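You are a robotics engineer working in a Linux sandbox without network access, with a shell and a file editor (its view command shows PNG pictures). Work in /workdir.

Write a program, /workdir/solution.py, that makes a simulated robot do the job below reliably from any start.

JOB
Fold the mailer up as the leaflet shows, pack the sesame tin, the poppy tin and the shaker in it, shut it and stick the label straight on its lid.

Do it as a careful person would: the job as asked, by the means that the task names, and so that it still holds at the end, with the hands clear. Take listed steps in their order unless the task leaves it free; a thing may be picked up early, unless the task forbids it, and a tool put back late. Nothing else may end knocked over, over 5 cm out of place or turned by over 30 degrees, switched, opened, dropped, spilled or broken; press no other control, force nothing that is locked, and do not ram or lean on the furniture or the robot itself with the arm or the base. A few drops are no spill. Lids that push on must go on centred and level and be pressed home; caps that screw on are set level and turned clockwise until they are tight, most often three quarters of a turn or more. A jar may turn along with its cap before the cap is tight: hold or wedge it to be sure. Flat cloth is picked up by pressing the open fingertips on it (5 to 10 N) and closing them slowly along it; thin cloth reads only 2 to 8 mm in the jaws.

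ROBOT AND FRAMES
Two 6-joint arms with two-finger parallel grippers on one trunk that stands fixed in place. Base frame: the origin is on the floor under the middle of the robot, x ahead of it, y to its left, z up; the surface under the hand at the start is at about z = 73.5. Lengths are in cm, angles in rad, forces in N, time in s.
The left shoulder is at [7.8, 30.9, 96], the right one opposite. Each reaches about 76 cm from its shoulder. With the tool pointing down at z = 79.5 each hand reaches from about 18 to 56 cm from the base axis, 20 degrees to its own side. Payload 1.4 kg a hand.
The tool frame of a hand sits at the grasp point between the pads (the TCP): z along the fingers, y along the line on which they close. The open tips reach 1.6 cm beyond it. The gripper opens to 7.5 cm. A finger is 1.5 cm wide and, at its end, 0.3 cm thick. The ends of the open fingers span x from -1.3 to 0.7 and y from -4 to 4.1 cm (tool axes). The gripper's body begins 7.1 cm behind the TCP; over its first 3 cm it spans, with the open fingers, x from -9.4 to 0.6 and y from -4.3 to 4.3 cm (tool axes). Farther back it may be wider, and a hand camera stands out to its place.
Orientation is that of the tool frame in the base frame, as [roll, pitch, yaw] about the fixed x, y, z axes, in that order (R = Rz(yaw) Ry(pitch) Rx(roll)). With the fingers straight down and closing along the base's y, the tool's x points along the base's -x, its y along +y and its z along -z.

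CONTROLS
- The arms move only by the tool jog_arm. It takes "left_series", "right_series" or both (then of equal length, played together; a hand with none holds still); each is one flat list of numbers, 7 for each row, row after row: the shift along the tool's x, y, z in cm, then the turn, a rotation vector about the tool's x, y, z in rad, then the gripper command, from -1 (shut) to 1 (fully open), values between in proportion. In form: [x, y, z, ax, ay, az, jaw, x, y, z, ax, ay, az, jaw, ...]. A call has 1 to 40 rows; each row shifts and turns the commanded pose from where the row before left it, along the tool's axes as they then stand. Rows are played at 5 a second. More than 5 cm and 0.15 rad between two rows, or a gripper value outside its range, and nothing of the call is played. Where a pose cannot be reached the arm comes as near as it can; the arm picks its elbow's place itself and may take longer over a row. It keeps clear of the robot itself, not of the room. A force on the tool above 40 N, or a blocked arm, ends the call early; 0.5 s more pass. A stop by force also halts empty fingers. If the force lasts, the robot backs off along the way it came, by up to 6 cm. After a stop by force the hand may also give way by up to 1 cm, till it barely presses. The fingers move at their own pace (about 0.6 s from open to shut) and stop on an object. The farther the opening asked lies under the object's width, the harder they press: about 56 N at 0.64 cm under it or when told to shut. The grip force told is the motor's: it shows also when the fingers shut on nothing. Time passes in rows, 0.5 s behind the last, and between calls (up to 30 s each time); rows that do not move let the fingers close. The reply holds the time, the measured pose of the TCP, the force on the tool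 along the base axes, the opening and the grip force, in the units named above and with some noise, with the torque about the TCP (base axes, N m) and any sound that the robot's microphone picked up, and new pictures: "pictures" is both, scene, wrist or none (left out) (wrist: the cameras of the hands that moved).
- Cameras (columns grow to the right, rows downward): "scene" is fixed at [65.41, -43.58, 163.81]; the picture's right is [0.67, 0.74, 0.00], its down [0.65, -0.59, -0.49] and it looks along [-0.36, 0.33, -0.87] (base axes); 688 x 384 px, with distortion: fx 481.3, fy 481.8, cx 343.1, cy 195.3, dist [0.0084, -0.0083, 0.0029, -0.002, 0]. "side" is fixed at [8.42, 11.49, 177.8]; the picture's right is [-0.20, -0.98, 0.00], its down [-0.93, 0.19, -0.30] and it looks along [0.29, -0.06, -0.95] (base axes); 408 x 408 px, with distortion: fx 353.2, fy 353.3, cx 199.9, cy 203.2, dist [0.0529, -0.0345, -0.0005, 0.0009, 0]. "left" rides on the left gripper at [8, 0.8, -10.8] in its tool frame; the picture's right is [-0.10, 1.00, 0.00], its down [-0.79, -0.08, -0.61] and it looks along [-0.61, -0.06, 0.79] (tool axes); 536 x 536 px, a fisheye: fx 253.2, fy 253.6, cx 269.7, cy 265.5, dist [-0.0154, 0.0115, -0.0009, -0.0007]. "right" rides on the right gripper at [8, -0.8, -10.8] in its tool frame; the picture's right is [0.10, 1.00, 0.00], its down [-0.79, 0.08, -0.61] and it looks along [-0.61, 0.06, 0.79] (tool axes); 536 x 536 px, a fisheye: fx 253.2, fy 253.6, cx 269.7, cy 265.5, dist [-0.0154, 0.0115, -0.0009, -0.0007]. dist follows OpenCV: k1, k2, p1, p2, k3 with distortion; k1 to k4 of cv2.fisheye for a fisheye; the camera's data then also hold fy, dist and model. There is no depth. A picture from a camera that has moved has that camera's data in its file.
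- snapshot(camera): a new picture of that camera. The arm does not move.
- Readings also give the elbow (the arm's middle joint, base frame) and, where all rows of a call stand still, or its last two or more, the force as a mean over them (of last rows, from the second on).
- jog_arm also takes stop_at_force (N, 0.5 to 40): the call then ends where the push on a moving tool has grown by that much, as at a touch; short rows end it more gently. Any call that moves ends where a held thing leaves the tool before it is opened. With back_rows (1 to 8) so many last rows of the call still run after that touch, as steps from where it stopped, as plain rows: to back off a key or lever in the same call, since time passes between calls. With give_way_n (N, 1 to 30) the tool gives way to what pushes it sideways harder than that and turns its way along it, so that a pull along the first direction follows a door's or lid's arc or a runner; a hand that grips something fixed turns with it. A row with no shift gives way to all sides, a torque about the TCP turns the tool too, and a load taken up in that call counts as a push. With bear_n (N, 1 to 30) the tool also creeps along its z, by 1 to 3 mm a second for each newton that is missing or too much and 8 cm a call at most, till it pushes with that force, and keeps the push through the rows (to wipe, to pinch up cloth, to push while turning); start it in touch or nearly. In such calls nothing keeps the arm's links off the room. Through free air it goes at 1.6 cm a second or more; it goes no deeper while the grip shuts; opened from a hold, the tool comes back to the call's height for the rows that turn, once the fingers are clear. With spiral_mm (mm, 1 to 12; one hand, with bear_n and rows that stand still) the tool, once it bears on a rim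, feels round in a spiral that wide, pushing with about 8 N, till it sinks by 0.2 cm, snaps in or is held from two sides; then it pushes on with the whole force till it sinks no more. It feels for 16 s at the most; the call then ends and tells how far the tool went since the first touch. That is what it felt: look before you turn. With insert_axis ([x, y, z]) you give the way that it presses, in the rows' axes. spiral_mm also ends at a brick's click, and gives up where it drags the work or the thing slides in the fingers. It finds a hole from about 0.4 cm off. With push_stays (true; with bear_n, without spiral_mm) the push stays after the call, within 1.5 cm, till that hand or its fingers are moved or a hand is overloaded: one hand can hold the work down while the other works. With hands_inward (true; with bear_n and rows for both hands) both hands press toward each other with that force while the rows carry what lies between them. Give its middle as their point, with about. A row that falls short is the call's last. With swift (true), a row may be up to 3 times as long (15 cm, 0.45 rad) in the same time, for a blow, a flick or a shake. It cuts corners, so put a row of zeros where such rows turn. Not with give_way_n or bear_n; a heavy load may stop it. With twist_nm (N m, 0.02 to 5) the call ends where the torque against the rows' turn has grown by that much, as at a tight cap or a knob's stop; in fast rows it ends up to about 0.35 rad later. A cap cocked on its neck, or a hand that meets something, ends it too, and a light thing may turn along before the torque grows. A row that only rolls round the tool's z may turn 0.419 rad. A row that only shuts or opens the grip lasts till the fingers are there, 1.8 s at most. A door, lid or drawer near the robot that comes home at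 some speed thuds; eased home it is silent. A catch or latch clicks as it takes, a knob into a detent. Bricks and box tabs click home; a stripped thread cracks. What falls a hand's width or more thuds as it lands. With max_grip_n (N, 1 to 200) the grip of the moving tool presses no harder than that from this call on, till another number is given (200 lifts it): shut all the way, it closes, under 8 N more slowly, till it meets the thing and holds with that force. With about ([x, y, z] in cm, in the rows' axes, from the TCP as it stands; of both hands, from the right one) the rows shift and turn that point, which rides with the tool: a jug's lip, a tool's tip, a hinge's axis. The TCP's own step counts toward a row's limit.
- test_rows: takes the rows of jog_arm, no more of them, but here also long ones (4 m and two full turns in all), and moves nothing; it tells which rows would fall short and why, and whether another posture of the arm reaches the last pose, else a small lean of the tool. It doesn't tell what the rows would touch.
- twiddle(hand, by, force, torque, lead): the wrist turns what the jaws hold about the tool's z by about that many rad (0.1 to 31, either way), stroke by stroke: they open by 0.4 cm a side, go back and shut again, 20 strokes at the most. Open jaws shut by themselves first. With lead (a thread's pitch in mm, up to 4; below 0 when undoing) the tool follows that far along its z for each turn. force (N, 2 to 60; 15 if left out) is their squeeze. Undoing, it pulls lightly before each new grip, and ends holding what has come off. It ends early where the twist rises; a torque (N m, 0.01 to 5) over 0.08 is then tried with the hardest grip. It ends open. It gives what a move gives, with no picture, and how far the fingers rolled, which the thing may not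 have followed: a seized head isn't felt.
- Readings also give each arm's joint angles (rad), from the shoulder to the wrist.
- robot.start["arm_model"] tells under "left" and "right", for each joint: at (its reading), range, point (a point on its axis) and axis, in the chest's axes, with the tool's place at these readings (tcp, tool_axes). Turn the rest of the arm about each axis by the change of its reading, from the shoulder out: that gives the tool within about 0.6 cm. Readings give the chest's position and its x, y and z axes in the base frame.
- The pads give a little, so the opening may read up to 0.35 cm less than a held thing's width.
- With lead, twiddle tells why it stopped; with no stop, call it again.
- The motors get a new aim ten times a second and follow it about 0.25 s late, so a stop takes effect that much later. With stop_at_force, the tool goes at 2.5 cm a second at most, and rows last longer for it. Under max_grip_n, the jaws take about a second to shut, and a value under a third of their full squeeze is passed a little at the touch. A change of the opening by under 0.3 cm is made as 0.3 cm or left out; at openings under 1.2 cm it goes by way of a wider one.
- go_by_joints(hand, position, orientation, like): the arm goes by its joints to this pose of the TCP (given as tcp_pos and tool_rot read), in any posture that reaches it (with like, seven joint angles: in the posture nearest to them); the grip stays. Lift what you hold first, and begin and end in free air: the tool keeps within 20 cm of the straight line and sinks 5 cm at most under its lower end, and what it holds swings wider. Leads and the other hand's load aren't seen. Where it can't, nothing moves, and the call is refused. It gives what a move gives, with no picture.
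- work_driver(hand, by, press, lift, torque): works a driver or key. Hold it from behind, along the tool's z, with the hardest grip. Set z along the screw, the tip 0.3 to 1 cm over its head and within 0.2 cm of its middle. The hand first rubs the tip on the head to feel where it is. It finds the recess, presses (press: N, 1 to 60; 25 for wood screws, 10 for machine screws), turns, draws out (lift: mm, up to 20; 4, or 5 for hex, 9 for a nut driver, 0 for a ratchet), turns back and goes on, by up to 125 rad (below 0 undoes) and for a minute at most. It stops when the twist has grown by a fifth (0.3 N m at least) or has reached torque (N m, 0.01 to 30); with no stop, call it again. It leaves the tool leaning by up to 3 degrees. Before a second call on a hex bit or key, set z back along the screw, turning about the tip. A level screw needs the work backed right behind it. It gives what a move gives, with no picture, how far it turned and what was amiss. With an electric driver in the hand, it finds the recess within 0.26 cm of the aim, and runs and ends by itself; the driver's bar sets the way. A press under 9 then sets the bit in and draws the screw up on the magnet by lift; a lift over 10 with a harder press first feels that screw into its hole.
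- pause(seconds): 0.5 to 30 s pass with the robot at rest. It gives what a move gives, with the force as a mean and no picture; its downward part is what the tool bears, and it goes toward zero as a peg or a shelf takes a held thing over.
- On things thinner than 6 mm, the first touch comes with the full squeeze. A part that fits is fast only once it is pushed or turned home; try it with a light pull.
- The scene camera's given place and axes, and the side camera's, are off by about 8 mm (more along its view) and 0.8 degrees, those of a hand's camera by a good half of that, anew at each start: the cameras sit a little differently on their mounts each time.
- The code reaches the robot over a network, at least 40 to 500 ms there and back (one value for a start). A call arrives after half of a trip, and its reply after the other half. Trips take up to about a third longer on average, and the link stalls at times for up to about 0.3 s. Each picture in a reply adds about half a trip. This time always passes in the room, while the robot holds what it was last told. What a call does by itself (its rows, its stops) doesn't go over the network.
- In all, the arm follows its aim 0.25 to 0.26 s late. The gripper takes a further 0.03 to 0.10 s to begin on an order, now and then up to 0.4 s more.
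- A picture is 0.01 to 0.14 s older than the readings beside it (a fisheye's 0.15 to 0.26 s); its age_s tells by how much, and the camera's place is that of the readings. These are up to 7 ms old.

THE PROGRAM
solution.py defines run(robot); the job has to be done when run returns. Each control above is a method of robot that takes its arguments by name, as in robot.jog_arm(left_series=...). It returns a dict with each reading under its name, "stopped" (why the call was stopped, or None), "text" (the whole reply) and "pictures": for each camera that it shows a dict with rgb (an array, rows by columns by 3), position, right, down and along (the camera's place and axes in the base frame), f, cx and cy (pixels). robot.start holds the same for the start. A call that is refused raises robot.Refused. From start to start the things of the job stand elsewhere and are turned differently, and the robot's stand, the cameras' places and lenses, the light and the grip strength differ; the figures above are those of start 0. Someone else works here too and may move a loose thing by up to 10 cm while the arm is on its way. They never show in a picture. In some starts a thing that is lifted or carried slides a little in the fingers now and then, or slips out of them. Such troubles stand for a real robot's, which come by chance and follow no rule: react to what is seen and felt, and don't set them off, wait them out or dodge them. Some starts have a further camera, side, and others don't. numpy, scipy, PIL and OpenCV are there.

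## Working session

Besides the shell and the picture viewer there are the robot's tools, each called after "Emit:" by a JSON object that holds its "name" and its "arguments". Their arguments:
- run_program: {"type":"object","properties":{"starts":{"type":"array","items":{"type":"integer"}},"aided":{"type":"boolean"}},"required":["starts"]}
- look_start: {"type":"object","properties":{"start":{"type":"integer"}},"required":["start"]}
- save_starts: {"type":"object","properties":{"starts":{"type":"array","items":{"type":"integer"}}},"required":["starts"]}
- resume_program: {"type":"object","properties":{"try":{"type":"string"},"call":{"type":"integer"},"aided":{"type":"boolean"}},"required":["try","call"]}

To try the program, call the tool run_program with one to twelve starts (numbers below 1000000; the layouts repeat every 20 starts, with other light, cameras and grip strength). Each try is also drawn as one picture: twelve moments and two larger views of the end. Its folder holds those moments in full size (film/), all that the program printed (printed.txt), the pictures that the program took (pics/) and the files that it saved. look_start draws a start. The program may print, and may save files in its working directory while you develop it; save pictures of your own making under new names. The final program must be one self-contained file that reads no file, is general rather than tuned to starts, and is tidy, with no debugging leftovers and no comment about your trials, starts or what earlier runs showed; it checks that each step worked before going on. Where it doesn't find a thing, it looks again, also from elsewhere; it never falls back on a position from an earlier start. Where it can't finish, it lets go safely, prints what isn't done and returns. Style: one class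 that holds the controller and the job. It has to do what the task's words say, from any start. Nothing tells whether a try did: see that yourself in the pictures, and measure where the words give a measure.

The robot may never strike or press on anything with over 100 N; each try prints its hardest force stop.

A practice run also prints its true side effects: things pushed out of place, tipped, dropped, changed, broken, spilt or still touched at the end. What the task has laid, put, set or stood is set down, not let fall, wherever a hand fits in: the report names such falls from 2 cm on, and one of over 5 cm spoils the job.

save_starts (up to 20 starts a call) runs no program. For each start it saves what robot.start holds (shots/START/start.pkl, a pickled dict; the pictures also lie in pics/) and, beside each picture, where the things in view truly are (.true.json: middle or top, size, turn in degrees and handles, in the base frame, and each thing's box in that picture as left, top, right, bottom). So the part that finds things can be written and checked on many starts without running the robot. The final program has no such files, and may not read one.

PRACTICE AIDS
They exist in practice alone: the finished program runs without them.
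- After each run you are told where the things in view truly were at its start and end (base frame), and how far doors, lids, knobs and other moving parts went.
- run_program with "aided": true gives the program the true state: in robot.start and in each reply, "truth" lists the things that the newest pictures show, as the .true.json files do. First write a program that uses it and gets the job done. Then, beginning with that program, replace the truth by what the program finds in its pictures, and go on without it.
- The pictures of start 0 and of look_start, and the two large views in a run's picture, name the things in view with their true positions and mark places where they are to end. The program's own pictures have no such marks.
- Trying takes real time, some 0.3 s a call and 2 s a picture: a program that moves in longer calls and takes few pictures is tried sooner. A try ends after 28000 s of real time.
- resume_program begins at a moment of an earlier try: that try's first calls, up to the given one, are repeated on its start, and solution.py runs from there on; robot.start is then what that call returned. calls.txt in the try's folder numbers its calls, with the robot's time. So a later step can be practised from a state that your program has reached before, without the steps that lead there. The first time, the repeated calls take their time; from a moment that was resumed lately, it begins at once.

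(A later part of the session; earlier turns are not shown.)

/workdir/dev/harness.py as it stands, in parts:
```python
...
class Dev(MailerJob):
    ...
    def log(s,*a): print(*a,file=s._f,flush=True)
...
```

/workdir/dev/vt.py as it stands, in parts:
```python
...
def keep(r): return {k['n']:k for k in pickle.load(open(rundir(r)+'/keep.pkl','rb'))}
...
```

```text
truly, parts that move: mailer back wall turns from 90 (shut) to 0 (open) degrees: -0 at the start, -0 to 92.4 on the way, 91 at the end; mailer right back ear turns from 90 (shut) to 0 (open) degrees: 0 at the start, 0 to 91.4 on the way, 89.5 at the end; mailer right outer wall turns from 90 (shut) to 0 (open) degrees: 0 at the start, 0 to 90 on the way, 89.6 at the end; mailer left lid wing turns from 90 (shut) to 0 (open) degrees: 0 at the start, 0 to 172 on the way, 102.4 at the end; mailer left back ear turns from 90 (shut) to 0 (open) degrees: 0 at the start, 0 to 92.2 on the way, 89.5 at the end; mailer left inner wall turns from 90 (shut) to 0 (open) degrees: 0 at the start, 0 to 109.8 on the way, 96.7 at the end; mailer right wall top turns from 90 (shut) to 0 (open) degrees: 0 at the start, 0 to 85.8 on the way, 83.3 at the end; mailer lid turns from 90 (shut) to 0 (open) degrees: -0 at the start, -0.7 to 91.5 on the way, 91.4 at the end

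start 68: the program ran to its end; ended at 587 s after 131 calls; force stops 2, the hardest at 40 N; side effects: none; picture: runs/067_start68/film.png
truly, at the start (base frame, cm): mailer middle [32.3, 1.7, 73.6], turned -110.0 degrees; sesame tin middle [34.6, 33.0, 74.7], turned 116.0 degrees; mailer inside top [32.7, 1.6, 73.8], turned -110.0 degrees; poppy tin middle [53.1, 24.3, 74.7], turned -133.0 degrees; shaker middle [46.4, 34.4, 75.2], turned 132.0 degrees; label middle [42.8, -35.0, 81.0], turned -120.0 degrees; mailer right outer wall middle [27.6, -11.2, 73.6], turned to 0.0 degrees (shut 90.0, open 0.0); mailer right front ear middle [19.9, -7.6, 73.6], turned to -0.0 degrees (shut 90.0, open 0.0); mailer right wall top middle [26.5, -14.3, 73.6], turned to 0.0 degrees (shut 90.0, open 0.0); mailer front wall middle [24.3, 4.6, 73.6], turned to 0.0 degrees (shut 90.0, open 0.0); mailer right back ear middle [35.8, -13.4, 73.6], turned to 0.0 degrees (shut 90.0, open 0.0); mailer right inner wall middle [25.4, -17.2, 73.6], turned to 0.0 degrees (shut 90.0, open 0.0); mailer back wall middle [40.3, -1.2, 73.6], turned to -0.0 degrees (shut 90.0, open 0.0); mailer right lid wing middle [44.3, -15.2, 73.6], turned to 0.0 degrees (shut 90.0, open 0.0); mailer lid middle [48.2, -4.1, 73.6], turned to -0.0 degrees (shut 90.0, open 0.0); mailer left front ear middle [28.8, 16.8, 73.6], turned to -0.0 degrees (shut 90.0, open 0.0)
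truly, at the end (base frame, cm): mailer middle [36.1, 12.1, 77.5], turned -89.0 degrees; sesame tin middle [33.0, 49.2, 74.7], turned 145.0 degrees; mailer inside top [36.5, 12.2, 77.3], turned -89.0 degrees; poppy tin middle [53.5, 49.1, 74.7], turned -104.0 degrees; shaker middle [43.8, 49.3, 75.2], turned 152.0 degrees; label middle [42.8, -35.0, 81.0], turned -120.0 degrees; mailer left inner wall middle [40.2, 24.1, 82.2], turned to 73.8 degrees (shut 90.0, open 0.0); mailer left front ear middle [35.4, 22.6, 82.1], turned to 89.9 degrees (shut 90.0, open 0.0); mailer left wall top middle [39.2, 26.6, 81.1], turned to 28.8 degrees (shut 90.0, open 0.0); mailer left outer wall middle [37.4, 24.8, 79.2], turned to 52.2 degrees (shut 90.0, open 0.0); mailer right inner wall middle [38.3, -7.6, 79.5], turned to 0.1 degrees (shut 90.0, open 0.0); mailer front wall middle [33.6, 12.1, 83.6], turned to 83.2 degrees (shut 90.0, open 0.0); mailer left back ear middle [42.4, 23.1, 76.4], turned to 83.1 degrees (shut 90.0, open 0.0); mailer right wall top middle [37.6, -4.5, 78.8], turned to 0.7 degrees (shut 90.0, open 0.0); mailer right outer wall middle [36.9, -1.5, 78.1], turned to 16.9 degrees (shut 90.0, open 0.0); mailer right front ear middle [35.7, 2.1, 82.1], turned to 99.7 degrees (shut 90.0, open 0.0)
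truly, parts that move: mailer right outer wall turns from 90 (shut) to 0 (open) degrees: 0 at the start, 0 to 21.4 on the way, 16.9 at the end; mailer right front ear turns from 90 (shut) to 0 (open) degrees: -0 at the start, -40.1 to 172.1 on the way, 99.7 at the end; mailer right wall top turns from 90 (shut) to 0 (open) degrees: 0 at the start, 0 to 1.2 on the way, 0.7 at the end; mailer front wall turns from 90 (shut) to 0 (open) degrees: 0 at the start, 0 to 152.3 on the way, 83.2 at the end; mailer right back ear turns from 90 (shut) to 0 (open) degrees: 0 at the start, 0 to 91.6 on the way, 90 at the end; mailer right inner wall turns from 90 (shut) to 0 (open) degrees: 0 at the start, 0 to 0.2 on the way, 0.1 at the end; mailer back wall turns from 90 (shut) to 0 (open) degrees: -0 at the start, -0 to 92.4 on the way, 91.7 at the end; mailer right lid wing turns from 90 (shut) to 0 (open) degrees: 0 at the start, 0 to 1.3 on the way, 1.1 at the end
While trying to roll the left side wall: the tabs didn't click
While trying to roll the left side wall: the tabs didn't click
While trying to roll the left side wall: the tabs didn't click

start 69: the program ran to its end; ended at 819 s after 153 calls; force stops 0; side effects: none; picture: runs/067_start69/film.png
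truly, at the start (base frame, cm): mailer middle [29.0, -1.5, 73.6], turned -127.0 degrees; sesame tin middle [36.8, 38.8, 74.7], turned 52.0 degrees; mailer inside top [29.3, -1.7, 73.8], turned -127.0 degrees; poppy tin middle [51.8, 8.1, 74.7], turned 168.0 degrees; shaker middle [46.5, 31.3, 75.2], turned -143.0 degrees; label middle [33.8, -39.5, 81.0], turned -91.0 degrees; mailer right outer wall middle [20.7, -12.5, 73.6], turned to 0.0 degrees (shut 90.0, open 0.0); mailer front wall middle [22.2, 3.6, 73.6], turned to 0.0 degrees (shut 90.0, open 0.0); mailer back wall middle [35.8, -6.7, 73.6], turned to -0.0 degrees (shut 90.0, open 0.0); mailer right front ear middle [14.4, -6.8, 73.6], turned to -0.0 degrees (shut 90.0, open 0.0); mailer right back ear middle [27.8, -16.9, 73.6], turned to 0.0 degrees (shut 90.0, open 0.0); mailer right wall top middle [18.7, -15.0, 73.6], turned to 0.0 degrees (shut 90.0, open 0.0); mailer right inner wall middle [16.8, -17.6, 73.6], turned to 0.0 degrees (shut 90.0, open 0.0); mailer lid middle [42.5, -11.7, 73.6], turned to -0.0 degrees (shut 90.0, open 0.0); mailer right lid wing middle [35.4, -21.2, 73.6], turned to 0.0 degrees (shut 90.0, open 0.0); mailer left outer wall middle [37.3, 9.5, 73.6], turned to 0.0 degrees (shut 90.0, open 0.0)
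truly, at the end (base frame, cm): mailer middle [44.3, 5.3, 73.6], turned -64.0 degrees; sesame tin middle [47.9, 0.6, 75.0], turned -27.0 degrees; mailer inside top [44.6, 5.5, 73.8], turned -64.0 degrees; poppy tin middle [45.0, 5.3, 75.0], turned 125.0 degrees; shaker middle [42.0, 10.7, 75.5], turned 152.0 degrees; label middle [45.2, 3.4, 79.4], turned -64.0 degrees; mailer left wall top middle [39.6, 14.8, 79.5], turned to 82.3 degrees (shut 90.0, open 0.0); mailer left back ear middle [42.4, 16.1, 76.4], turned to 89.5 degrees (shut 90.0, open 0.0); mailer left outer wall middle [39.5, 15.1, 76.6], turned to 89.6 degrees (shut 90.0, open 0.0); mailer left inner wall middle [39.8, 14.4, 76.7], turned to 97.0 degrees (shut 90.0, open 0.0); mailer left lid wing middle [40.2, 13.6, 77.1], turned to 103.2 degrees (shut 90.0, open 0.0); mailer right front ear middle [46.1, -5.5, 76.4], turned to 89.7 degrees (shut 90.0, open 0.0); mailer right wall top middle [49.0, -4.1, 79.5], turned to 83.0 degrees (shut 90.0, open 0.0); mailer left front ear middle [36.8, 13.3, 76.4], turned to 89.5 degrees (shut 90.0, open 0.0); mailer right outer wall middle [49.1, -4.4, 76.6], turned to 89.6 degrees (shut 90.0, open 0.0); mailer right inner wall middle [48.8, -3.7, 76.7], turned to 96.2 degrees (shut 90.0, open 0.0)
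truly, parts that move: mailer right outer wall turns from 90 (shut) to 0 (open) degrees: 0 at the start, 0 to 90.4 on the way, 89.6 at the end; mailer front wall turns from 90 (shut) to 0 (open) degrees: 0 at the start, 0 to 152 on the way, 89.4 at the end; mailer back wall turns from 90 (shut) to 0 (open) degrees: -0 at the start, -0 to 92.4 on the way, 91 at the end; mailer right front ear turns from 90 (shut) to 0 (open) degrees: -0 at the start, -39.3 to 172.1 on the way, 89.7 at the end; mailer right back ear turns from 90 (shut) to 0 (open) degrees: 0 at the start, 0 to 91.1 on the way, 89.5 at the end; mailer right wall top turns from 90 (shut) to 0 (open) degrees: 0 at the start, 0 to 83.2 on the way, 83 at the end; mailer right inner wall turns from 90 (shut) to 0 (open) degrees: 0 at the start, 0 to 110.7 on the way, 96.2 at the end; mailer lid turns from 90 (shut) to 0 (open) degrees: -0 at the start, -0.5 to 91.4 on the way, 91.4 at the end

start 70: the program ran to its end; ended at 689 s after 148 calls; force stops 0; side effects: none; picture: runs/067_start70/film.png
truly, at the start (base frame, cm): mailer middle [35.1, -11.0, 73.6], turned -76.0 degrees; sesame tin middle [51.0, 29.3, 74.7], turned -170.0 degrees; mailer inside top [35.5, -10.9, 73.8], turned -76.0 degrees; poppy tin middle [57.1, 15.7, 74.7], turned 38.0 degrees; shaker middle [40.4, 22.3, 75.2], turned -137.0 degrees; label middle [35.4, -40.6, 81.0], turned -105.0 degrees; mailer right outer wall middle [38.5, -24.3, 73.6], turned to 0.0 degrees (shut 90.0, open 0.0); mailer right front ear middle [30.1, -25.6, 73.6], turned to -0.0 degrees (shut 90.0, open 0.0); mailer front wall middle [26.8, -13.1, 73.6], turned to 0.0 degrees (shut 90.0, open 0.0); mailer right wall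 top middle [39.3, -27.4, 73.6], turned to 0.0 degrees (shut 90.0, open 0.0); mailer right back ear middle [46.5, -21.5, 73.6], turned to 0.0 degrees (shut 90.0, open 0.0); mailer back wall middle [43.4, -8.9, 73.6], turned to -0.0 degrees (shut 90.0, open 0.0); mailer right inner wall middle [40.1, -30.5, 73.6], turned to 0.0 degrees (shut 90.0, open 0.0); mailer right lid wing middle [54.5, -18.3, 73.6], turned to 0.0 degrees (shut 90.0, open 0.0); label feeder middle [39.1, -41.6, 77.2], turned -105.0 degrees; mailer lid middle [51.5, -6.8, 73.6], turned to -0.0 degrees (shut 90.0, open 0.0)
truly, at the end (base frame, cm): mailer middle [40.0, 5.8, 73.6], turned -87.0 degrees; sesame tin middle [54.3, 49.4, 74.7], turned -148.0 degrees; mailer inside top [40.4, 5.8, 73.8], turned -87.0 degrees; poppy tin middle [32.8, 49.3, 74.7], turned 90.0 degrees; shaker middle [43.8, 49.5, 75.2], turned -97.0 degrees; label middle [35.4, -40.6, 81.0], turned -105.0 degrees; mailer left inner wall middle [39.3, 17.7, 80.1], turned to 73.6 degrees (shut 90.0, open 0.0); mailer left wall top middle [39.1, 20.2, 78.6], turned to 28.6 degrees (shut 90.0, open 0.0); mailer right inner wall middle [41.1, -13.8, 76.8], turned to 0.1 degrees (shut 90.0, open 0.0); mailer left outer wall middle [39.2, 18.4, 76.0], turned to 52.1 degrees (shut 90.0, open 0.0); mailer right wall top middle [40.9, -10.9, 75.7], turned to 0.6 degrees (shut 90.0, open 0.0); mailer left front ear middle [36.2, 16.1, 76.4], turned to 90.0 degrees (shut 90.0, open 0.0); mailer left back ear middle [45.0, 17.0, 77.3], turned to 79.9 degrees (shut 90.0, open 0.0); mailer right outer wall middle [40.8, -7.8, 74.6], turned to 19.2 degrees (shut 90.0, open 0.0); mailer right front ear middle [37.3, -4.4, 76.4], turned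 to 100.7 degrees (shut 90.0, open 0.0); mailer left lid wing middle [53.1, 18.4, 81.5], turned to 5.1 degrees (shut 90.0, open 0.0)
truly, parts that move: mailer right outer wall turns from 90 (shut) to 0 (open) degrees: 0 at the start, 0 to 21.3 on the way, 19.2 at the end; mailer right front ear turns from 90 (shut) to 0 (open) degrees: -0 at the start, -46.2 to 172.1 on the way, 100.7 at the end; mailer front wall turns from 90 (shut) to 0 (open) degrees: 0 at the start, 0 to 154 on the way, 89.1 at the end; mailer right wall top turns from 90 (shut) to 0 (open) degrees: 0 at the start, 0 to 0.8 on the way, 0.6 at the end; mailer right back ear turns from 90 (shut) to 0 (open) degrees: 0 at the start, 0 to 91.1 on the way, 71.1 at the end; mailer back wall turns from 90 (shut) to 0 (open) degrees: -0 at the start, -0 to 92.4 on the way, 89 at the end; mailer right inner wall turns from 90 (shut) to 0 (open) degrees: 0 at the start, 0 to 0.1 on the way, 0.1 at the end; mailer right lid wing turns from 90 (shut) to 0 (open) degrees: 0 at the start, 0 to 0.1 on the way, 0 at the end
While trying to roll the left side wall: the tabs didn't click
While trying to roll the left side wall: the tabs didn't click
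While trying to roll the left side wall: the tabs didn't click
While trying to roll the left side wall: the back wall didn't come upright
While trying to roll the left side wall: the tabs didn't click
```

```bash
cd /workdir/dev; N=22 ./sh.py 067:35,62,68,70 9-9 | sed 's/ [ps][a-z]*=([^)]*)//g' | cut -c1-230
```

```text
#### 067_start35
== 9 roll the left side wall call 83 t 395 861 | P[38 3 -9]
84 confirm | S410 .91 [-.2 -.1 0]
85 hold_front rw0.2
86 act M=(38.1,3.2,-9,0) | S538 .95 [-.1 -.2 -.2] FW=81~1/88? | P[38 3 -9.2]
87 confirm | S421 .87 [0 -.1 0]
88 confirm re[0 0 .5]w0.2 BW=92 M=(38.3,3.3,-11,0) RBE=88 | S324 .88 [-.1 -.1 .1] BW=87~0/92
89 roll_side_wall le[2.6 4.5 .4]w4.7 LIW=9 LOW=62 LWT=8 M=(39.1,.6,-13,0)
90 roll_side_wall le[.5 5.5 .7]w0.0 LIW=14 LOW=57 LWT=13 M=(38.4,-1.1,-8,0) RBE=100
FAIL roll the left side wall the side wall didn't roll over
91 let_go !! right hand SHORT: row 14 (row 14: the arm would meet the robot's body; short by .6 cm and .0 rad) re[.2 6 .4]w2.3 BW=47 LIW=1 LOW=35 LWT=1 M=(36.5,-3.5,1,0) RBE=91
92 regain_command !! stopped in row 1 (left hand): the force on the tool changed by as much as was asked; the commanded pose now li [-.6, .1, .3]
93 act | S521 .95 [.1 -.1 0] BW=44~1/47? FW=76~1/87 LOW=31~2/35 LWT=6~10/1 LIW=3~9/1 | P[40 6 -6]
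94 confirm | S396 .88 [.1 -.1 0]
95 hold_front rw0.2 M=(36.2,-3.5,1,0)
96 act M=(39.8,5.9,-6,0)
97 act | S518 .95 [-.1 -.2 -.1] | P[39.7 5.7 -6.1]
98 confirm | S436 .85 [-.1 -.1 .3]
99 confirm rw0.2 BW=92 M=(40.1,6.1,-8,1) RBE=88 | S310 .87 [0 -.3 -1] BW=89~0/92
100 roll_side_wall le[.6 -.3 .6]w4.8 LIW=22 LLW=-3 LOW=90 LWT=67 M=(40.4,5.7,-10,0)
101 roll_side_wall le[.8 0 .4]w0.8 LFE=90 LIW=112
102 roll_side_wall lw0.9
103 roll_side_wall lw0.8 LIW=120 LWT=60 M=(40.2,5.6,-9,0)
#### 067_start62
== 9 roll the left side wall call 80 t 397 845 | P[40 6 -4.5]
81 confirm | S361 .94 [.1 0 0]
82 hold_front rw0.2
83 act M=(39.6,6.3,-4,0) | S449 .97 [0 -.2 -.4] | P[39.6 6.1 -4.4]
84 confirm | S395 .97 [0 -.1 -.3]
85 confirm rw0.2 BW=92 FW=88 M=(39.8,6.5,-5,1) RBE=89 | S392 .8 [.1 0 .1] BW=88~0/92
86 roll_side_wall LBE=91 LIW=51 LLW=-4 LOW=90 LWT=41 M=(39.9,6.2,-6,0)
87 roll_side_wall le[.6 -.1 .1]w0.8 LFE=90 LIW=124 LWT=56
88 roll_side_wall lw0.9 LIW=120 LWT=60 M=(39.8,6.2,-5,0)
89 roll_side_wall le[-.4 -.1 -.5]w0.8 LIW=123 LWT=56
90 roll_side_wall le[-.8 -.1 -.5]w0.9 LIW=119 LWT=60 M=(39.6,6.2,-5,0)
91 roll_side_wall le[-.6 -.1 -.5]w0.8 LIW=123 LWT=56
92 roll_side_wall le[-1.1 0 -.7]w0.9 LIW=119 LWT=60
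93 roll_side_wall le[-.4 -.2 -.5]w0.8 LIW=123 LWT=56
94 roll_side_wall !! stopped in row 17 (left hand): the force on the tool passed its limit at 40 N (the readings are from after the [1.8, -.3, -.1] le[.6 -.5 .3]w0.9 LIW=119 LWT=60 M=(40,6,-5,1)
FAIL roll the left side wall the tabs didn't click
95 let_go !! right hand SHORT: row 16 (row 16: the arm would meet the robot's body; short by 1.0 cm and .0 rad) le[-.9 .2 -.4]w2.9 re[-.7 7.8 -.8]w2.2 FW=90 LIW=72 LOW=52 LWT=30 M=(37.1,7.8,2,0) RBE=71
96 regain_command !! stopped in row 2 (left hand): the force on the tool changed by as much as was asked; the commanded pose now li [-.5, -.3, .2] le[-.8 .3 -.4]w2.9
97 act LBE=85 LLW=-1 | S476 .94 [0 -.1 .3] BW=43~1/92? FW=77~1/90? LOW=49~1/52 LWT=63~10/30 LIW=50~11/72 | P[40 6 0]
98 confirm | S363 .87 [0 -.1 .4]
99 hold_front rw0.2 BW=46
100 act M=(39.6,6,0,0) | S427 .95 [.1 -.1 0] FW=83~2/89? | P[39.7 5.9 0]
#### 067_start68
== 9 roll the left side wall call 81 t 382 801 | P[40 6 -6]
82 confirm | S391 .91 [-.1 .1 0]
83 hold_front rw0.2 M=(37,4.2,-13,0)
84 act M=(40.1,6,-6,0) | S457 .93 [0 0 -.4] | P[40.1 6 -6.4]
85 confirm | S399 .87 [0 .1 -.3]
86 confirm rw0.2 BW=92 FW=88 M=(40.2,6.1,-7,0) | S369 .85 [0 .1 .2] BW=89~0/92
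87 roll_side_wall LIW=69 LLW=-3 LOW=90 LWT=30
88 roll_side_wall lw0.8 LFE=90 LIW=124 LWT=55 M=(40.2,6.1,-6,0)
89 roll_side_wall lw0.9 LIW=120 LWT=60
90 roll_side_wall lw0.8 LIW=124 LWT=55
91 roll_side_wall le[-.7 -.2 -.4]w0.9 LIW=119 LWT=60
92 roll_side_wall lw0.8 LIW=123 LWT=56
93 roll_side_wall le[-.8 -.3 -.6]w0.9 LIW=119 LWT=60
94 roll_side_wall lw0.8 LIW=123 LWT=56
95 roll_side_wall !! stopped in row 19 (left hand): the force on the tool passed its limit at 40 N (the readings are from after the [.5, -.4, .3] le[.8 -.4 .4]w0.9 LIW=119 LWT=60 M=(40.7,5.9,-6,1)
FAIL roll the left side wall the tabs didn't click
96 let_go le[-.5 .5 -.5]w2.9 re[-.1 .1 -.6]w2.2 LBE=84 LIW=71 LOW=52 LWT=30 M=(38.7,8.3,-4,0) RBE=72
97 act le[-.7 .1 -.6] re[0 0 -.6] | S450 .9 [-.1 .1 -.1] BW=44~1/92? FW=90~4/88? LOW=49~1/52 LWT=47~10/30 LIW=64~11/71 | P[38.6 8.4 -4.1]
98 confirm re[-.1 0 -.5]w4.0 | S378 .85 [-.2 .1 .2]
99 confirm rw0.2 LLW=-1 RBE=90 | S285 .78 [0 .1 .3] BW=90~0/92
100 roll_side_wall le[.2 -.3 1.5]w3.4 LBE=89 LIW=128 LOW=88 LWT=14
101 roll_side_wall le[.3 -.5 1.5]w1.9 LIW=138 LOW=91 LWT=20
#### 067_start70
== 9 roll the left side wall call 77 t 373 819 | P[42 4 -12]
78 confirm | S422 .89 [-.1 -.1 -.1]
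79 hold_front rw0.2 M=(37.3,4.8,-9,0)
80 act M=(41.9,4.3,-12,0) | S518 .96 [0 -.2 .6] | P[41.9 4.1 -11.4]
81 confirm | S426 .93 [0 -.1 .7]
82 confirm rw0.2 BW=92 M=(42.1,4.3,-12,0) RBE=89 | S305 .87 [0 -.1 0] BW=88~0/92
83 roll_side_wall le[.5 .3 .6] LBE=94 LIW=62 LLW=-4 LOW=91 LWT=33
84 roll_side_wall le[.2 0 -.5]w0.8 LBE=90 LFE=90 LIW=124 LWT=56 M=(41.9,4.1,-12,0)
85 roll_side_wall lw0.9 LIW=119 LWT=60
86 roll_side_wall le[-.1 -.1 -.7]w0.8 LIW=124 LWT=56
87 roll_side_wall le[-.4 -.1 -.5]w0.9 LIW=119 LWT=60
88 roll_side_wall le[-.2 -.1 -.7]w0.8 LIW=123 LWT=56
89 roll_side_wall le[-.5 -.1 -.6]w0.9 LIW=119 LWT=60
90 roll_side_wall le[-.4 -.1 -.8]w0.8 LIW=123 LWT=56
91 roll_side_wall le[-.9 -.2 -.9]w0.9 LIW=119 LWT=61
FAIL roll the left side wall the tabs didn't click
92 let_go LBE=85 LIW=70 LOW=52 LWT=30 M=(40.1,6,-9,0) RBE=71
93 act | S479 .94 [-.1 -.1 .7] BW=42~1/92? FW=80~1/89? LOW=47~1/52 LWT=34~8/30 LIW=67~8/70 | P[40 5.9 -8.3]
94 confirm | S362 .83 [-.1 0 .8]
95 confirm rw0.2 LLW=-1 M=(40.3,6,-9,0) RBE=89 | S269 .86 [-.1 0 0] BW=87~0/92
96 roll_side_wall le[.8 -.2 1.7]w3.4 LBE=89 LIW=134 LOW=88 LWT=4 M=(40.5,5.9,-10,0)
97 roll_side_wall le[.9 -.8 1.8]w2.7 LIW=147 LOW=90 LWT=-4
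```

```bash
cd /workdir/dev; ./sh.py 067:43,44,47,54,56,57,66,69 9-9 | sed 's/ [ps][a-z]*=([^)]*)//g' | grep -E '####|roll_side|PLACE' | cut -c1-200
```

```text
#### 067_start43
107 roll_side_wall LFE=101 LIW=9 LOW=90 LWT=80
108 roll_side_wall le[.7 -.2 .4]w0.8 LFE=90 LIW=111 LWT=69 M=(41.8,7.2,8,2)
109 roll_side_wall !! heard: click, click lw0.9 LIW=99 LWT=82 M=(41.7,7.2,8,1)
110 roll_side_wall M=(41.5,7.2,9,1)
#### 067_start44
74 roll_side_wall LBE=91 LIW=10 LOW=90 LWT=84 M=(41.9,3.8,1,0)
75 roll_side_wall le[.5 -.1 .3]w0.9 LFE=90 LIW=111 LWT=69 M=(41.9,3.6,1,0)
76 roll_side_wall le[.3 .1 .7]w0.9
77 roll_side_wall le[-.5 0 -.5]w0.8
78 roll_side_wall !! heard: click, click le[-.9 .1 -.5]w0.9 LIW=100 LWT=80
79 roll_side_wall
#### 067_start47
85 roll_side_wall LFE=91 LIW=7 LOW=90 LWT=83 M=(36.8,4.1,-10,0) RBE=91
86 roll_side_wall le[.5 -.1 .3]w0.9 LIW=111 LWT=69 M=(36.9,3.9,-10,0)
87 roll_side_wall !! heard: click, click le[-.1 .2 -.7]w0.9 LIW=98 LWT=82
88 roll_side_wall
#### 067_start54
80 roll_side_wall le[0 .1 .5]w4.8 LIW=7 LOW=90 LWT=84
81 roll_side_wall le[.4 0 .5]w0.8 LFE=90 LIW=110 LWT=71 M=(40.5,6.4,-3,0)
82 roll_side_wall !! heard: click, click lw0.9 LIW=97 LWT=84 M=(40.5,6.4,-2,0)
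83 roll_side_wall
#### 067_start56
80 roll_side_wall LIW=6 LOW=90 LWT=82 M=(42,6.8,-10,0)
81 roll_side_wall le[.6 0 .6]w0.8 LFE=90 LIW=110 LWT=70
82 roll_side_wall !! heard: click, click lw0.9 LIW=97 LWT=83 M=(42,6.7,-9,0)
83 roll_side_wall
#### 067_start57
76 roll_side_wall LBE=91 LIW=9 LOW=90 LWT=85
77 roll_side_wall le[.5 0 .3]w0.9 LFE=90 LIW=110 LWT=70
78 roll_side_wall !! heard: click, click lw0.9 LIW=98 LWT=82 M=(40.1,7.8,-4,0)
79 roll_side_wall
#### 067_start66
80 roll_side_wall LIW=8 LOW=90 LWT=85
81 roll_side_wall le[.7 -.1 .3]w0.8 LFE=90 LIW=110 LWT=70 M=(40.3,5.6,2,0)
82 roll_side_wall !! heard: click, click lw0.9 LIW=98 LWT=82
83 roll_side_wall
#### 067_start69
83 roll_side_wall LIW=6 LOW=90 LWT=82 M=(40,6,-7,0)
84 roll_side_wall le[.6 -.3 .5]w0.8 LFE=90 LIW=112 LWT=68 M=(40,5.7,-7,0)
85 roll_side_wall !! heard: click, click le[-.2 -.4 -.5]w0.9 LIW=97 LWT=83
86 roll_side_wall
```

```bash
cd /workdir/dev; cat > t22.py <<'E'
import glob,re
for d in sorted(glob.glob('../runs/06[457]_start*')):
    st={};on=False;out=None
    for l in open(d+'/log.txt'):
        if l.startswith('== 9 roll'): on=True
        if l[0].isdigit():
            pre=dict(st)
            for k,v in re.findall(r' ([A-Z]+)=(-?\d+)',l): st[k]=int(v)
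            if on and l.split()[1]=='roll_side_wall':
                print(d[8:],l.split()[0],*[f"{k}={pre.get(k,0)}>{st.get(k,0)}" for k in ('BW','L','LLW','LBE','LFE','FW','LWT','LIW')]);break
E
python3 t22.py; sed -n '/^CARD\|^DEPTH\|^PANELS/,/^def /p' src/a_geometry.py | head -60
```

```text
064_start21 88 BW=80>80 L=14>14 LLW=0>0 LBE=91>96 LFE=103>103 FW=90>90 LWT=0>68 LIW=0>22
064_start22 81 BW=90>90 L=0>0 LLW=0>0 LBE=89>89 LFE=103>103 FW=90>90 LWT=0>81 LIW=0>6
064_start26 77 BW=90>90 L=0>0 LLW=0>0 LBE=89>89 LFE=103>98 FW=89>89 LWT=0>82 LIW=0>7
064_start28 79 BW=90>90 L=0>0 LLW=0>0 LBE=91>91 LFE=103>103 FW=90>90 LWT=0>87 LIW=0>8
064_start30 81 BW=90>90 L=0>0 LLW=0>0 LBE=91>91 LFE=103>103 FW=90>90 LWT=0>84 LIW=0>7
064_start32 87 BW=90>90 L=0>0 LLW=0>0 LBE=90>90 LFE=103>101 FW=89>89 LWT=0>82 LIW=0>8
064_start34 82 BW=90>90 L=-1>-1 LLW=0>0 LBE=87>90 LFE=103>103 FW=88>88 LWT=0>84 LIW=0>7
064_start35 100 BW=90>90 L=0>0 LLW=0>0 LBE=91>91 LFE=99>99 FW=88>88 LWT=0>86 LIW=0>7
064_start36 80 BW=90>90 L=0>0 LLW=0>0 LBE=89>89 LFE=103>103 FW=89>89 LWT=0>85 LIW=0>7
064_start37 74 BW=90>90 L=0>0 LLW=0>0 LBE=91>91 LFE=103>103 FW=88>88 LWT=0>84 LIW=0>7
064_start39 77 BW=89>89 L=-1>-1 LLW=0>0 LBE=91>91 LFE=103>103 FW=89>89 LWT=0>86 LIW=0>8
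065_start21 80 BW=88>88 L=0>0 LLW=0>0 LBE=91>91 LFE=99>99 FW=89>89 LWT=0>80 LIW=0>7
065_start32 82 BW=91>91 L=0>0 LLW=0>0 LBE=90>90 LFE=103>103 FW=90>90 LWT=0>76 LIW=0>20
065_start35 80 BW=92>92 L=0>0 LLW=0>-8 LBE=91>91 LFE=103>103 FW=88>88 LWT=0>71 LIW=0>11
065_start38 81 BW=90>90 L=0>0 LLW=0>0 LBE=91>91 LFE=103>103 FW=88>88 LWT=0>90 LIW=0>6
065_start39 88 BW=90>90 L=0>0 LLW=0>0 LBE=91>91 LFE=103>101 FW=89>89 LWT=0>93 LIW=0>11
065_start40 83 BW=90>90 L=0>0 LLW=0>0 LBE=91>91 LFE=103>103 FW=89>89 LWT=0>85 LIW=0>8
065_start43 108 BW=90>90 L=0>0 LLW=0>0 LBE=89>89 LFE=103>101 FW=84>84 LWT=0>73 LIW=0>9
065_start44 77 BW=90>90 L=0>0 LLW=0>0 LBE=85>91 LFE=103>100 FW=86>86 LWT=0>81 LIW=0>10
065_start45 80 BW=91>91 L=0>0 LLW=0>0 LBE=91>91 LFE=103>101 FW=88>88 LWT=0>82 LIW=0>8
065_start51 85 BW=87>87 L=0>0 LLW=0>0 LBE=91>91 LFE=101>101 FW=88>88 LWT=0>80 LIW=0>9
065_start53 83 BW=89>89 L=0>0 LLW=0>0 LBE=91>91 LFE=103>101 FW=88>88 LWT=0>85 LIW=0>11
067_start35 89 BW=92>92 L=0>0 LLW=0>0 LBE=91>91 LFE=101>101 FW=88>88 LWT=0>8 LIW=0>9
067_start43 107 BW=87>87 L=0>0 LLW=0>0 LBE=89>89 LFE=103>101 FW=85>85 LWT=0>80 LIW=0>9
067_start44 74 BW=90>90 L=0>0 LLW=0>0 LBE=89>91 LFE=103>103 FW=89>89 LWT=0>84 LIW=0>10
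067_start47 85 BW=90>90 L=0>0 LLW=0>0 LBE=91>91 LFE=88>91 FW=89>89 LWT=0>83 LIW=0>7
067_start54 80 BW=90>90 L=0>0 LLW=0>0 LBE=90>90 LFE=103>103 FW=89>89 LWT=0>84 LIW=0>7
067_start56 80 BW=90>90 L=0>0 LLW=0>0 LBE=89>89 LFE=103>103 FW=88>88 LWT=0>82 LIW=0>6
067_start57 76 BW=90>90 L=0>0 LLW=0>0 LBE=89>91 LFE=103>103 FW=89>89 LWT=0>85 LIW=0>9
067_start62 86 BW=92>92 L=0>0 LLW=0>-4 LBE=85>91 LFE=103>103 FW=88>88 LWT=0>41 LIW=0>51
067_start66 80 BW=89>89 L=0>0 LLW=0>0 LBE=91>91 LFE=103>103 FW=88>88 LWT=0>85 LIW=0>8
067_start68 87 BW=92>92 L=0>0 LLW=0>-3 LBE=90>90 LFE=103>103 FW=88>88 LWT=0>30 LIW=0>69
067_start69 83 BW=89>89 L=0>0 LLW=0>0 LBE=91>91 LFE=103>103 FW=90>90 LWT=0>82 LIW=0>6
067_start70 83 BW=92>92 L=0>0 LLW=0>-4 LBE=91>94 LFE=103>103 FW=89>89 LWT=0>33 LIW=0>62
CARD = .28                          # thickness
DEPTH, WIDTH = 5.65, 10.83          # half sizes of the base
EAR, WING = 10.48, 9.73             # v of the ears' and the wings' creases
WALL, LID = 5.8, 11.                # lengths of the walls and of the lid
LID_CREASE = np.array([DEPTH, 0, WALL + CARD / 2])


def draw_blank():
PANELS = draw_blank()
RIM, RIM_DIRECTION, RIM_PANEL, RIM_CORNER = sample_outlines(PANELS)
RIM_STARTS = np.flatnonzero(np.diff(RIM_PANEL)) + 1
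PLACE = ("x", "y", "yaw")
# A mailer's shape is a dict of its pose and the angle of each panel's crease. "tilt" lifts the
# base about the back crease and leaves the back wall as it stands.
FLAT = dict.fromkeys(PLACE + ("z", "roll", "tilt") + tuple(PANELS)[1:], 0.)


def panel_frames(shape):
```

```bash
cd /workdir/dev; cat > t22.py <<'E'
from vt import *
for d in sorted(glob.glob('../runs/06[57]_start*')):
    r=d[8:11]+':'+d.split('start')[1];K=keep(r);ks=[k for k in K.values() if k.get('spread')=={'back':8}]
    if not ks: continue
    n=ks[0]['n'];p=[k for k in K.values() if k['n']<n][-1]
    ks=[k for k in ks if k['n']<n+3]
    print(r,'start est %.0f true %s%s'%(p['shape']['back'],p['tr']['BW'],'' if 'BW' in p['fresh'] else '?'),*['| est %.1f true %s%s'%(k['fit']['back'],k['tr']['BW'],'' if 'BW' in k['fresh'] else '?') for k in ks], 'tilt',ks[-1]['tr']['M'][3])
E
python3 -W ignore t22.py; sed -n '/^def draw_blank/,/^def sample/p' src/a_geometry.py
```

```text
065:21 start est 42 true 42 | est 90.5 true 88 tilt 0
065:32 start est 39 true 42 | est 88.9 true 91 tilt 0
065:35 start est 39 true 42 | est 90.5 true 92 tilt 3
065:38 start est 40 true 41 | est 89.6 true 90 tilt 0
065:39 start est 39 true 42 | est 87.8 true 90 tilt 0
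065:40 start est 41 true 42 | est 90.8 true 90 tilt 0
065:43 start est 42 true 42 | est 99.1 true 90 tilt 0
065:44 start est 40 true 42 | est 88.7 true 90 tilt 0
065:45 start est 39 true 41 | est 88.6 true 91 tilt 0
065:51 start est 42 true 42 | est 90.6 true 87 tilt 1
065:53 start est 42 true 42 | est 91.9 true 89 tilt 0
067:35 start est 34 true 38 | est 86.8 true 92 tilt 0
067:43 start est 43 true 42 | est 99.8 true 87 tilt 2
067:44 start est 41 true 42 | est 88.0 true 90 tilt 0
067:47 start est 41 true 42 | est 88.7 true 90 tilt 0
067:54 start est 41 true 42 | est 90.4 true 90 tilt 0
067:56 start est 41 true 42 | est 89.8 true 90 tilt 0
067:57 start est 41 true 42 | est 90.0 true 90 tilt 0
067:62 start est 38 true 42 | est 88.3 true 92 tilt 1
067:66 start est 41 true 42 | est 91.0 true 89 tilt 0
067:68 start est 37 true 40 | est 89.4 true 92 tilt 0
067:69 start est 42 true 43 | est 89.5 true 89 tilt 1
067:70 start est 38 true 42 | est 87.8 true 92 tilt 0
def draw_blank():
    """The flat blank as {panel: (parent, point on its crease, axis that folds it up, outline)}."""
    def mirrored(half):
        return half + [(u, -v) for u, v in half[::-1]]

    def strip(inner, outer, half):
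        return [(-half, inner), (half, inner), (half, outer), (-half, outer)]

    ear = [(5.9, EAR), (11.2, EAR), (11.15, 13.4), (9.75, 15.8), (6.1, 15.8)]
    panels = {
        "base": (None, (0, 0), Z, mirrored([(-DEPTH, WIDTH), (DEPTH, WIDTH)])),
        "front": ("base", (-DEPTH, 0), Y,
                  mirrored([(-DEPTH, EAR), (-11.4, EAR), (-11.4, 1.1), (-10.5, .5)])),
        "back": ("base", (DEPTH, 0), -Y, mirrored([(DEPTH, EAR), (11.45, EAR)])),
        "lid": ("back", (11.45, 0), -Y, mirrored([(11.45, WING), (22.45, WING)])),
        "flap": ("lid", (22.45, 0), -Y,
                 mirrored([(22.45, 9.32), (26.2, 9.2), (27.4, 8.6), (27.86, 7.4)])),
    }
    for side in HANDS:
        for name, parent, crease, outline in (
                ("front ear", "front", EAR, [(-u, v) for u, v in ear]),
                ("back ear", "back", EAR, ear),
                ("outer", "base", WIDTH, strip(WIDTH, 16.62, 5.8)),
                ("top", ("outer", side), 16.62, strip(16.62, 17.32, 5.4)),
                ("inner", ("top", side), 17.32,
                 [(v, u) for u, v in mirrored([(17.32, 5.35), (23, 5.15), (23, 4.1), (23.3, 3.9),
                                               (23.3, 2.1), (23, 1.9)])]),
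                ("wing", "lid", WING,
                 [(11.7, WING), (13, 12.3), (16.4, 14.7), (20.1, 14.7), (21.75, WING)])):
            panels[name, side] = (parent, (0, side * crease), side * X,
                                  [(u, side * v) for u, v in outline])
    return panels


def sample_outlines(panels, step=.7):
```

```bash
cd /workdir/dev; V=1 N=40 ./sh.py 067:43 5-5 | sed 's/ [ps][a-z]*=([^)]*)//g' | cut -c1-220; grep CAL ../runs/067_start43/log.txt; V=1 N=60 ./sh.py 067:43 11-11 | grep -v SEE | tail -32 | cut -c1-220
```

```text
#### 067_start43
== 5 crease the front wall call 50 t 233 513 | PLACE [34 3 -12] .0 [8.7 3.6 7.7 2.3 9 9 9 9 9 9]
51 confirm l[-1.2 12.6 2.7]e[-.2 .1 -.1]w0.0 r[-1.3 -12.6 2.7]e[-.3 -.1 -.1]w0.0 | SEE 310 .71 [35.1 1.7 5.8] err [.2 .2 -.2]
52 act l[-5.3 19.4 14]e[-.2 0 0] r[3.3 -19.8 14.3]e[.1 0 .3] M=(34.6,2.5,-6,0) | SEE 491 .95 [34.7 2.9 -5.9] err [.1 .4 .1] | PLACE [34.7 2.9 -5.9] .0 [9 2.5 5.3 4.6 9 9 9 9 9 9]
53 confirm l[-4 19.9 14]e[-.2 0 0] r[-8.6 -1.8 8.9]e[-.1 -.3 -.3]w5.1 BW=43 | SEE 331 .77 [34.8 2.9 -5.8] err [.2 .4 .2]
54 confirm l[-5 19.9 14]e[-.2 0 0] r[-6.5 2.7 4.1]e[.4 .2 .4]w0.2 FW=82 M=(36,2.7,-5,2) | SEE 292 .69 [36.3 3.1 -4.6] err [.3 .4 .4]
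55 crease_front l[-1 9.2 2.7]e[1.8 .2 -.6]w0.0 r[-1.9 2.2 1.9]e[1 -.3 -.6]w0.2 BW=38 FW=136 LFE=-3 M=(38.9,2,-5,0) RFE=-3
56 crease_front l[-1.8 10.6 .7]e[.5 1.6 -2.2]w0.0 r[-3.1 -8.1 12.1]e[-.1 -.1 .1]w2.5 FW=81 LFE=-1 M=(42,1.6,-20,0) RFE=-1
57 crease_front l[-2.2 10.9 .6]e[-.5 1.9 -1.4]w0.0 FW=78
58 crease_front l[-8.1 14.9 9.9]e[-.1 -.1 -.1]w0.0 BW=40 FW=67
FAIL crease the front wall the front wall wasn't pressed down
59 let_go l[-9.6 17.3 16.7]e[-.2 0 -.1]w2.0 r[-2.6 -18.4 16.8]e[-.1 -.1 .1]w4.5
60 act l[-4.5 19.8 13.9]e[.1 .1 -.1] r[-1.4 -20.2 14.1]e[0 -.1 .1] | SEE 470 .91 [42.1 1.8 -20.4] err [.1 .2 -.4] FW=65~1/67? LFE=0~2/-1 RFE=-3~1/-1 | PLACE [42.1 1.8 -20.4] .0 [9 9 3.5 9 9 9 9 9 9 9]
61 confirm l[-15.5 17 14]e[.1 .1 0] r[-7.5 -1.4 9.1]e[.1 .1 0]w4.9 | SEE 329 .78 [42.1 1.8 -20.3] err [.1 .2 -.3]
62 confirm l[-16.5 17 14]e[.1 .1 0] r[-7 2.5 3.7]e[0 0 0]w0.2 FW=82 M=(42.8,1.6,-19,3) | SEE 309 .7 [43.3 1.8 -18.4] err [.5 .2 .6]
63 crease_front l[-1.2 9.4 2]e[1.6 .4 -1.4]w0.0 r[-1.9 2.4 1.4]e[1 -.1 -1.1]w0.2 BW=42 FW=136 M=(45.8,-.1,-20,0)
64 crease_front l[-1.3 9.5 1.5]e[1 .5 -1.4]w0.0 r[-2.9 -7.8 12.2]e[.1 .2 .2]w2.5 M=(45.8,-.3,-22,0)
65 crease_front !! stopped in row 4 (left hand): the force on the tool passed its limit at 40 N (the readings are from after the [1.2, -1.3, .7] l[-2.6 9.4 .5]e[-.9 .4 -1.4]w0.0 FW=109 LFE=2 M=(46.8,-.7,-26,0)
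FAIL crease the front wall stopped in row 4 (left hand): the force on the tool passed its limit at 40 N (the readings are from after the stop); the commanded pose is now the measured one
66 let_go l[-5.2 17.4 11.3]e[0 .1 -.4]w2.0 r[.1 -18.9 16.6]e[-.1 0 -.1]w4.5 M=(47.5,-.1,-31,0)
67 act l[-9.2 18.1 13.7]e[-.1 .1 -.3] r[3.4 -19.9 14]e[-.1 .1 0] FW=80 | SEE 465 .89 [47.4 .2 -31.6] err [-.1 .3 -.6] FW=75~1/80 LFE=8~4/2 RFE=-4~1/-1 | PLACE [34 3 -12] .0 [8.7 3.6 7.7 4.9 9 9 9 9 9 9]
68 confirm l[-17.5 14.8 13.8]e[-.1 .1 -.2] r[-5.6 -5.1 8.4]e[0 0 0]w4.5 | SEE 310 .74 [47.4 .1 -31.4] err [-.1 .2 -.4]
69 hold_front r[-5.6 -2.3 3]e[0 .2 0]w0.2 FW=88 M=(48.2,-.5,-30,2)
70 act l[-5.1 19.5 13.7]e[0 .1 -.3] r[3 -19.8 14]e[-.2 0 0] M=(35.1,2.2,-11,0)
71 act l[-5.1 19.5 13.7]e[0 .1 -.3] r[3 -19.7 14]e[-.2 0 0] | SEE 486 .94 [35.2 2.5 -11.8] err [.1 .3 -.8] | PLACE [35.2 2.5 -11.8] .0 [9 4.7 7.4 6.1 9 9 9 9 9 9]
72 confirm l[-6.4 19.7 13.7]e[0 .1 -.3] r[-6.8 -1.7 8.8]e[-.1 -.2 -.3]w5.1 FW=80 | SEE 297 .75 [35.2 2.5 -11.8] err [.1 .3 -.8]
73 confirm l[-7.4 19.7 13.7]e[0 .1 -.3] r[-6.9 2.4 3.5]e[.1 -.1 -.2]w0.2 FW=82 M=(36.1,2.1,-10,3) | SEE 276 .69 [36.4 2.4 -10.2] err [.3 .3 -.2]
74 crease_front l[-1.3 10.2 1.8]e[1.5 1.2 -1.5]w0.0 r[-2.3 2.2 1.3]e[.6 -.3 -1.2]w0.2 FW=137 LFE=-4 M=(39.3,1.1,-11,0) RFE=-4
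75 crease_front l[-2.2 10.8 .2]e[.1 1.8 -2.7]w0.0 r[-3.2 -8.2 11.9]e[-.2 -.2 -.1]w2.5 FW=111 LFE=4 M=(40.4,.5,-16,0) RFE=-1
76 crease_front l[-2.3 10.9 .2]e[-.5 1.9 -1.7]w0.0 FW=113
77 crease_front l[-7.9 15.1 9.8]e[.1 .1 -.2]w0.0 FW=81 LFE=2 M=(40.8,.4,-17,0)
FAIL crease the front wall the front wall wasn't pressed down
78 let_go l[-9.1 16.7 16.9]e[.3 .1 .1]w2.0 r[-1.9 -18.9 16.6]e[-.2 -.3 -.1]w4.5
79 act l[-6.4 19.2 13.7]e[.1 .1 -.3] r[.6 -20.2 14]e[0 0 0] | SEE 496 .89 [40.9 .7 -17.5] err [.1 .3 -.5] FW=80~1/81? LFE=3~2/2 RFE=-1~12/-1 | PLACE [40.9 .7 -17.5] .0 [9 9 4 9 9 9 9 9 9 9]
80 confirm l[-13.5 18.5 13.8]e[.1 .1 -.2] r[-6.5 -1.4 9]e[-.1 .1 -.1]w5.2 | SEE 310 .76 [40.9 .7 -17.5] err [.1 .3 -.5]
81 confirm l[-14.5 18.5 13.8]e[.1 .1 -.2] r[-7.2 2.3 3.6]e[-.2 -.2 -.2]w0.2 M=(41.5,.3,-16,3) | SEE 310 .73 [42 .6 -15.9] err [.5 .3 .1]
82 crease_front l[-1.1 9.8 2.3]e[1.6 .8 -1.1]w0.0 r[-2.1 2.1 1.4]e[.8 -.4 -1.1]w0.2 FW=136 LFE=-4 M=(44.4,-1.1,-17,1) RFE=-4
83 crease_front l[-1.2 9.6 1.9]e[1.2 .6 -1]w0.0 r[-2.8 -7.9 12.2]e[.2 .1 .2]w2.5 BW=40 FW=139 LFE=-7 M=(44.1,-1.3,-19,0) RFE=-6
84 crease_front l[-1.2 9.6 1.6]e[.6 .6 -.3]w0.0 FW=144 LFE=-16 RFE=-16
85 crease_front l[-8.1 15.1 9.8]e[-.1 .1 -.2]w0.0 FW=85 LFE=-1 M=(44.3,-1.4,-20,0) RFE=-2
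86 act l[-8.7 18.5 13.8]e[-.3 .1 -.2] r[2.6 -20.1 14]e[-.1 -.1 0] | SEE 558 .88 [44.2 -1.1 -19.8] err [-.1 .3 .2] LBE=77~2/90? LFE=-2~2/-1 RFE=5~4/-2
  CAL [-0.  -0.3  0.4 -3.3 -1.7 -1.4  0.   0.   0.1  0.4  0.6  0.4 -0.2  0.1  0.2  0.   0.5  0.   0.6  0.1  0.4] [ 0.5 -0.3  1.2  1.9  1.   2.   0.   0.   0.4  0.5  0.6  0.4  0.5 -0.  -0.5 -0.4  0.2 -0.   0.5 -0.1  0.6]
129 let_go l[-3 -2.3 16.4]e[.1 -.1 .2] r[4.5 -61.7 17.3]e[0 0 0]
131 search l[-.1 0 6.8]e[-.1 0 -.2] r[13.5 -59.9 13.8]e[-.1 -.2 -.2]
132 pick_up l[-.2 -.1 2.3]e[-.2 -.1 -.1]w5.2 poppyt=(23.9,47.5,74.7,0)
133 check_held l[.1 .1 4.6]e[.1 .1 .2]w5.2 poppyt=(24.1,47.7,77,0)
134 confirm !! left hand SHORT: row 5 (row 5: the arm would meet the robot's body; short by .4 cm and .052 rad) l[-8.6 39.9 4.5]e[-4.6 18.9 .1]w5.2 r[-6.6 -19.2 13.7]e[-.2 -.1 -.3] poppyt=(25.9,43.7,76.8,3)
135 regain_command !! left hand SHORT: row 1 (row 1: the arm would meet the robot's body; short by .5 cm and .0 rad) l[-8.5 39.8 4.5]e[-4.5 18.8 .1]w5.2
136 regain_command !! stopped in row 2 (right hand): the force on the tool changed by as much as was asked; the commanded pose now l [1.5, 1.6, .9] r[-6.6 -19.1 13.7]e[-.2 -.1 -.3] poppyt=(26.1,43.6,76.9,3)
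FAIL pack the poppy tin a pose was out of reach
137 let_go !! left hand SHORT: row 1 (row 1: the arm would meet the robot's body; short by .3 cm and .035 rad) l[-7.9 37.5 4.4]e[1.5 -4.9 2]w5.2
138 regain_command !! stopped in row 2 (left hand): the force on the tool changed by as much as was asked (hand on the robot's body) [1.0, .5, 3.8] l[-7.9 37.4 4.5]e[1.6 -5 2]w5.2 poppyt=(26.2,43.5,76.9,4)
139 let_go !! left hand SHORT: row 1 (row 1: the arm would meet the robot's body; short by .4 cm and .017 rad) l[-6.7 38.9 3]e[1.5 4.5 -10.5]w5.5 r[-6.5 -19.2 13.4]e[1.3 -.3 -3.8] poppyt=(26.3,43.7,74.7,0)
140 regain_command !! left hand SHORT: row 1 (row 1: the arm would meet the robot's body; short by .3 cm and .0 rad) stopped in row 2 (left hand): the force on the tool changed by as much as was asked (hand on the robot'
142 search l[-.2 -.3 6.9]e[-.2 -.3 -.1] r[13.8 -60.1 14.2]e[-.1 0 .2]
FAIL pack the poppy tin the poppy tin has moved
143 let_go l[2.5 -4.3 16.2]e[-.1 -.3 .1] r[12.4 -60.3 17.7]e[-.2 -.2 0]
145 search l[-.3 -.1 6.9]e[-.3 -.1 -.1] r[11.7 -56.3 13.7]e[-.1 -.2 -.3]
146 pick_up l[-.4 -.1 2.4]e[-.4 -.1 -.1]w5.2 poppyt=(25.6,43.9,74.7,0)
147 check_held l[0 .1 4.6]e[0 .1 .2]w5.2 poppyt=(26,44.2,76.9,0)
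148 confirm !! left hand SHORT: row 5 (row 5: the arm would meet the robot's body; short by .6 cm and .087 rad) l[-7.5 36 4.5]e[-3.5 15 .1]w5.2 r[-6.7 -19.3 13.6]e[-.1 -.2 -.4] poppyt=(27.6,40.7,76.9,3)
149 regain_command !! stopped in row 1 (left hand): the force on the tool changed by as much as was asked (hand on the robot's body) [-2.9, -.1, 1.1] l[-7.5 36 4.5]e[-3.5 15 .1]w5.2
FAIL pack the poppy tin a pose was out of reach
150 let_go l[-8.9 38.2 2.4]e[-.6 0 -.1]w5.2 poppyt=(25.5,43.9,74.7,0)
151 let_go l[-8 34.4 11.8]e[.2 -.1 .1] r[-7.9 -19.1 17.3]e[-.1 0 .1]
153 search l[-.1 0 6.8]e[-.1 0 -.2] r[11.8 -56.2 13.6]e[-.2 -.1 -.4]
154 pick_up l[-.3 -.1 2.3]e[-.3 -.1 -.1]w5.2 poppyt=(25,44,74.7,0)
155 check_held l[0 0 4.5]e[0 0 0]w5.2 poppyt=(25.2,44.2,76.8,0)
156 confirm !! left hand SHORT: row 5 (row 5: the arm would meet the robot's body; short by .8 cm and .122 rad) l[-8.2 37.3 4.5]e[-4.2 16.3 .1]w5.2 r[-6.6 -19.2 13.6]e[-.2 0 -.4] poppyt=(26.4,41.3,76.9,3)
157 regain_command !! stopped in row 2 (left hand): the force on the tool changed by as much as was asked (hand on the robot's body) [.1, .6, .2] l[-8.1 37.3 4.6]e[-4.1 16.3 .1]w5.2 poppyt=(26.6,41.3,76.9,3)
FAIL pack the poppy tin a pose was out of reach
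158 let_go l[-9.4 38.8 2.4]e[-.6 -.1 -.1]w5.2 poppyt=(24.7,43.9,74.7,1)
159 let_go l[-8.1 35 12.1]e[.1 -.1 .4] r[-7.6 -19.2 17.1]e[.1 -.2 -.1] poppyt=(24.7,43.9,74.7,0)
== GAVE UP could not pack the poppy tin
```

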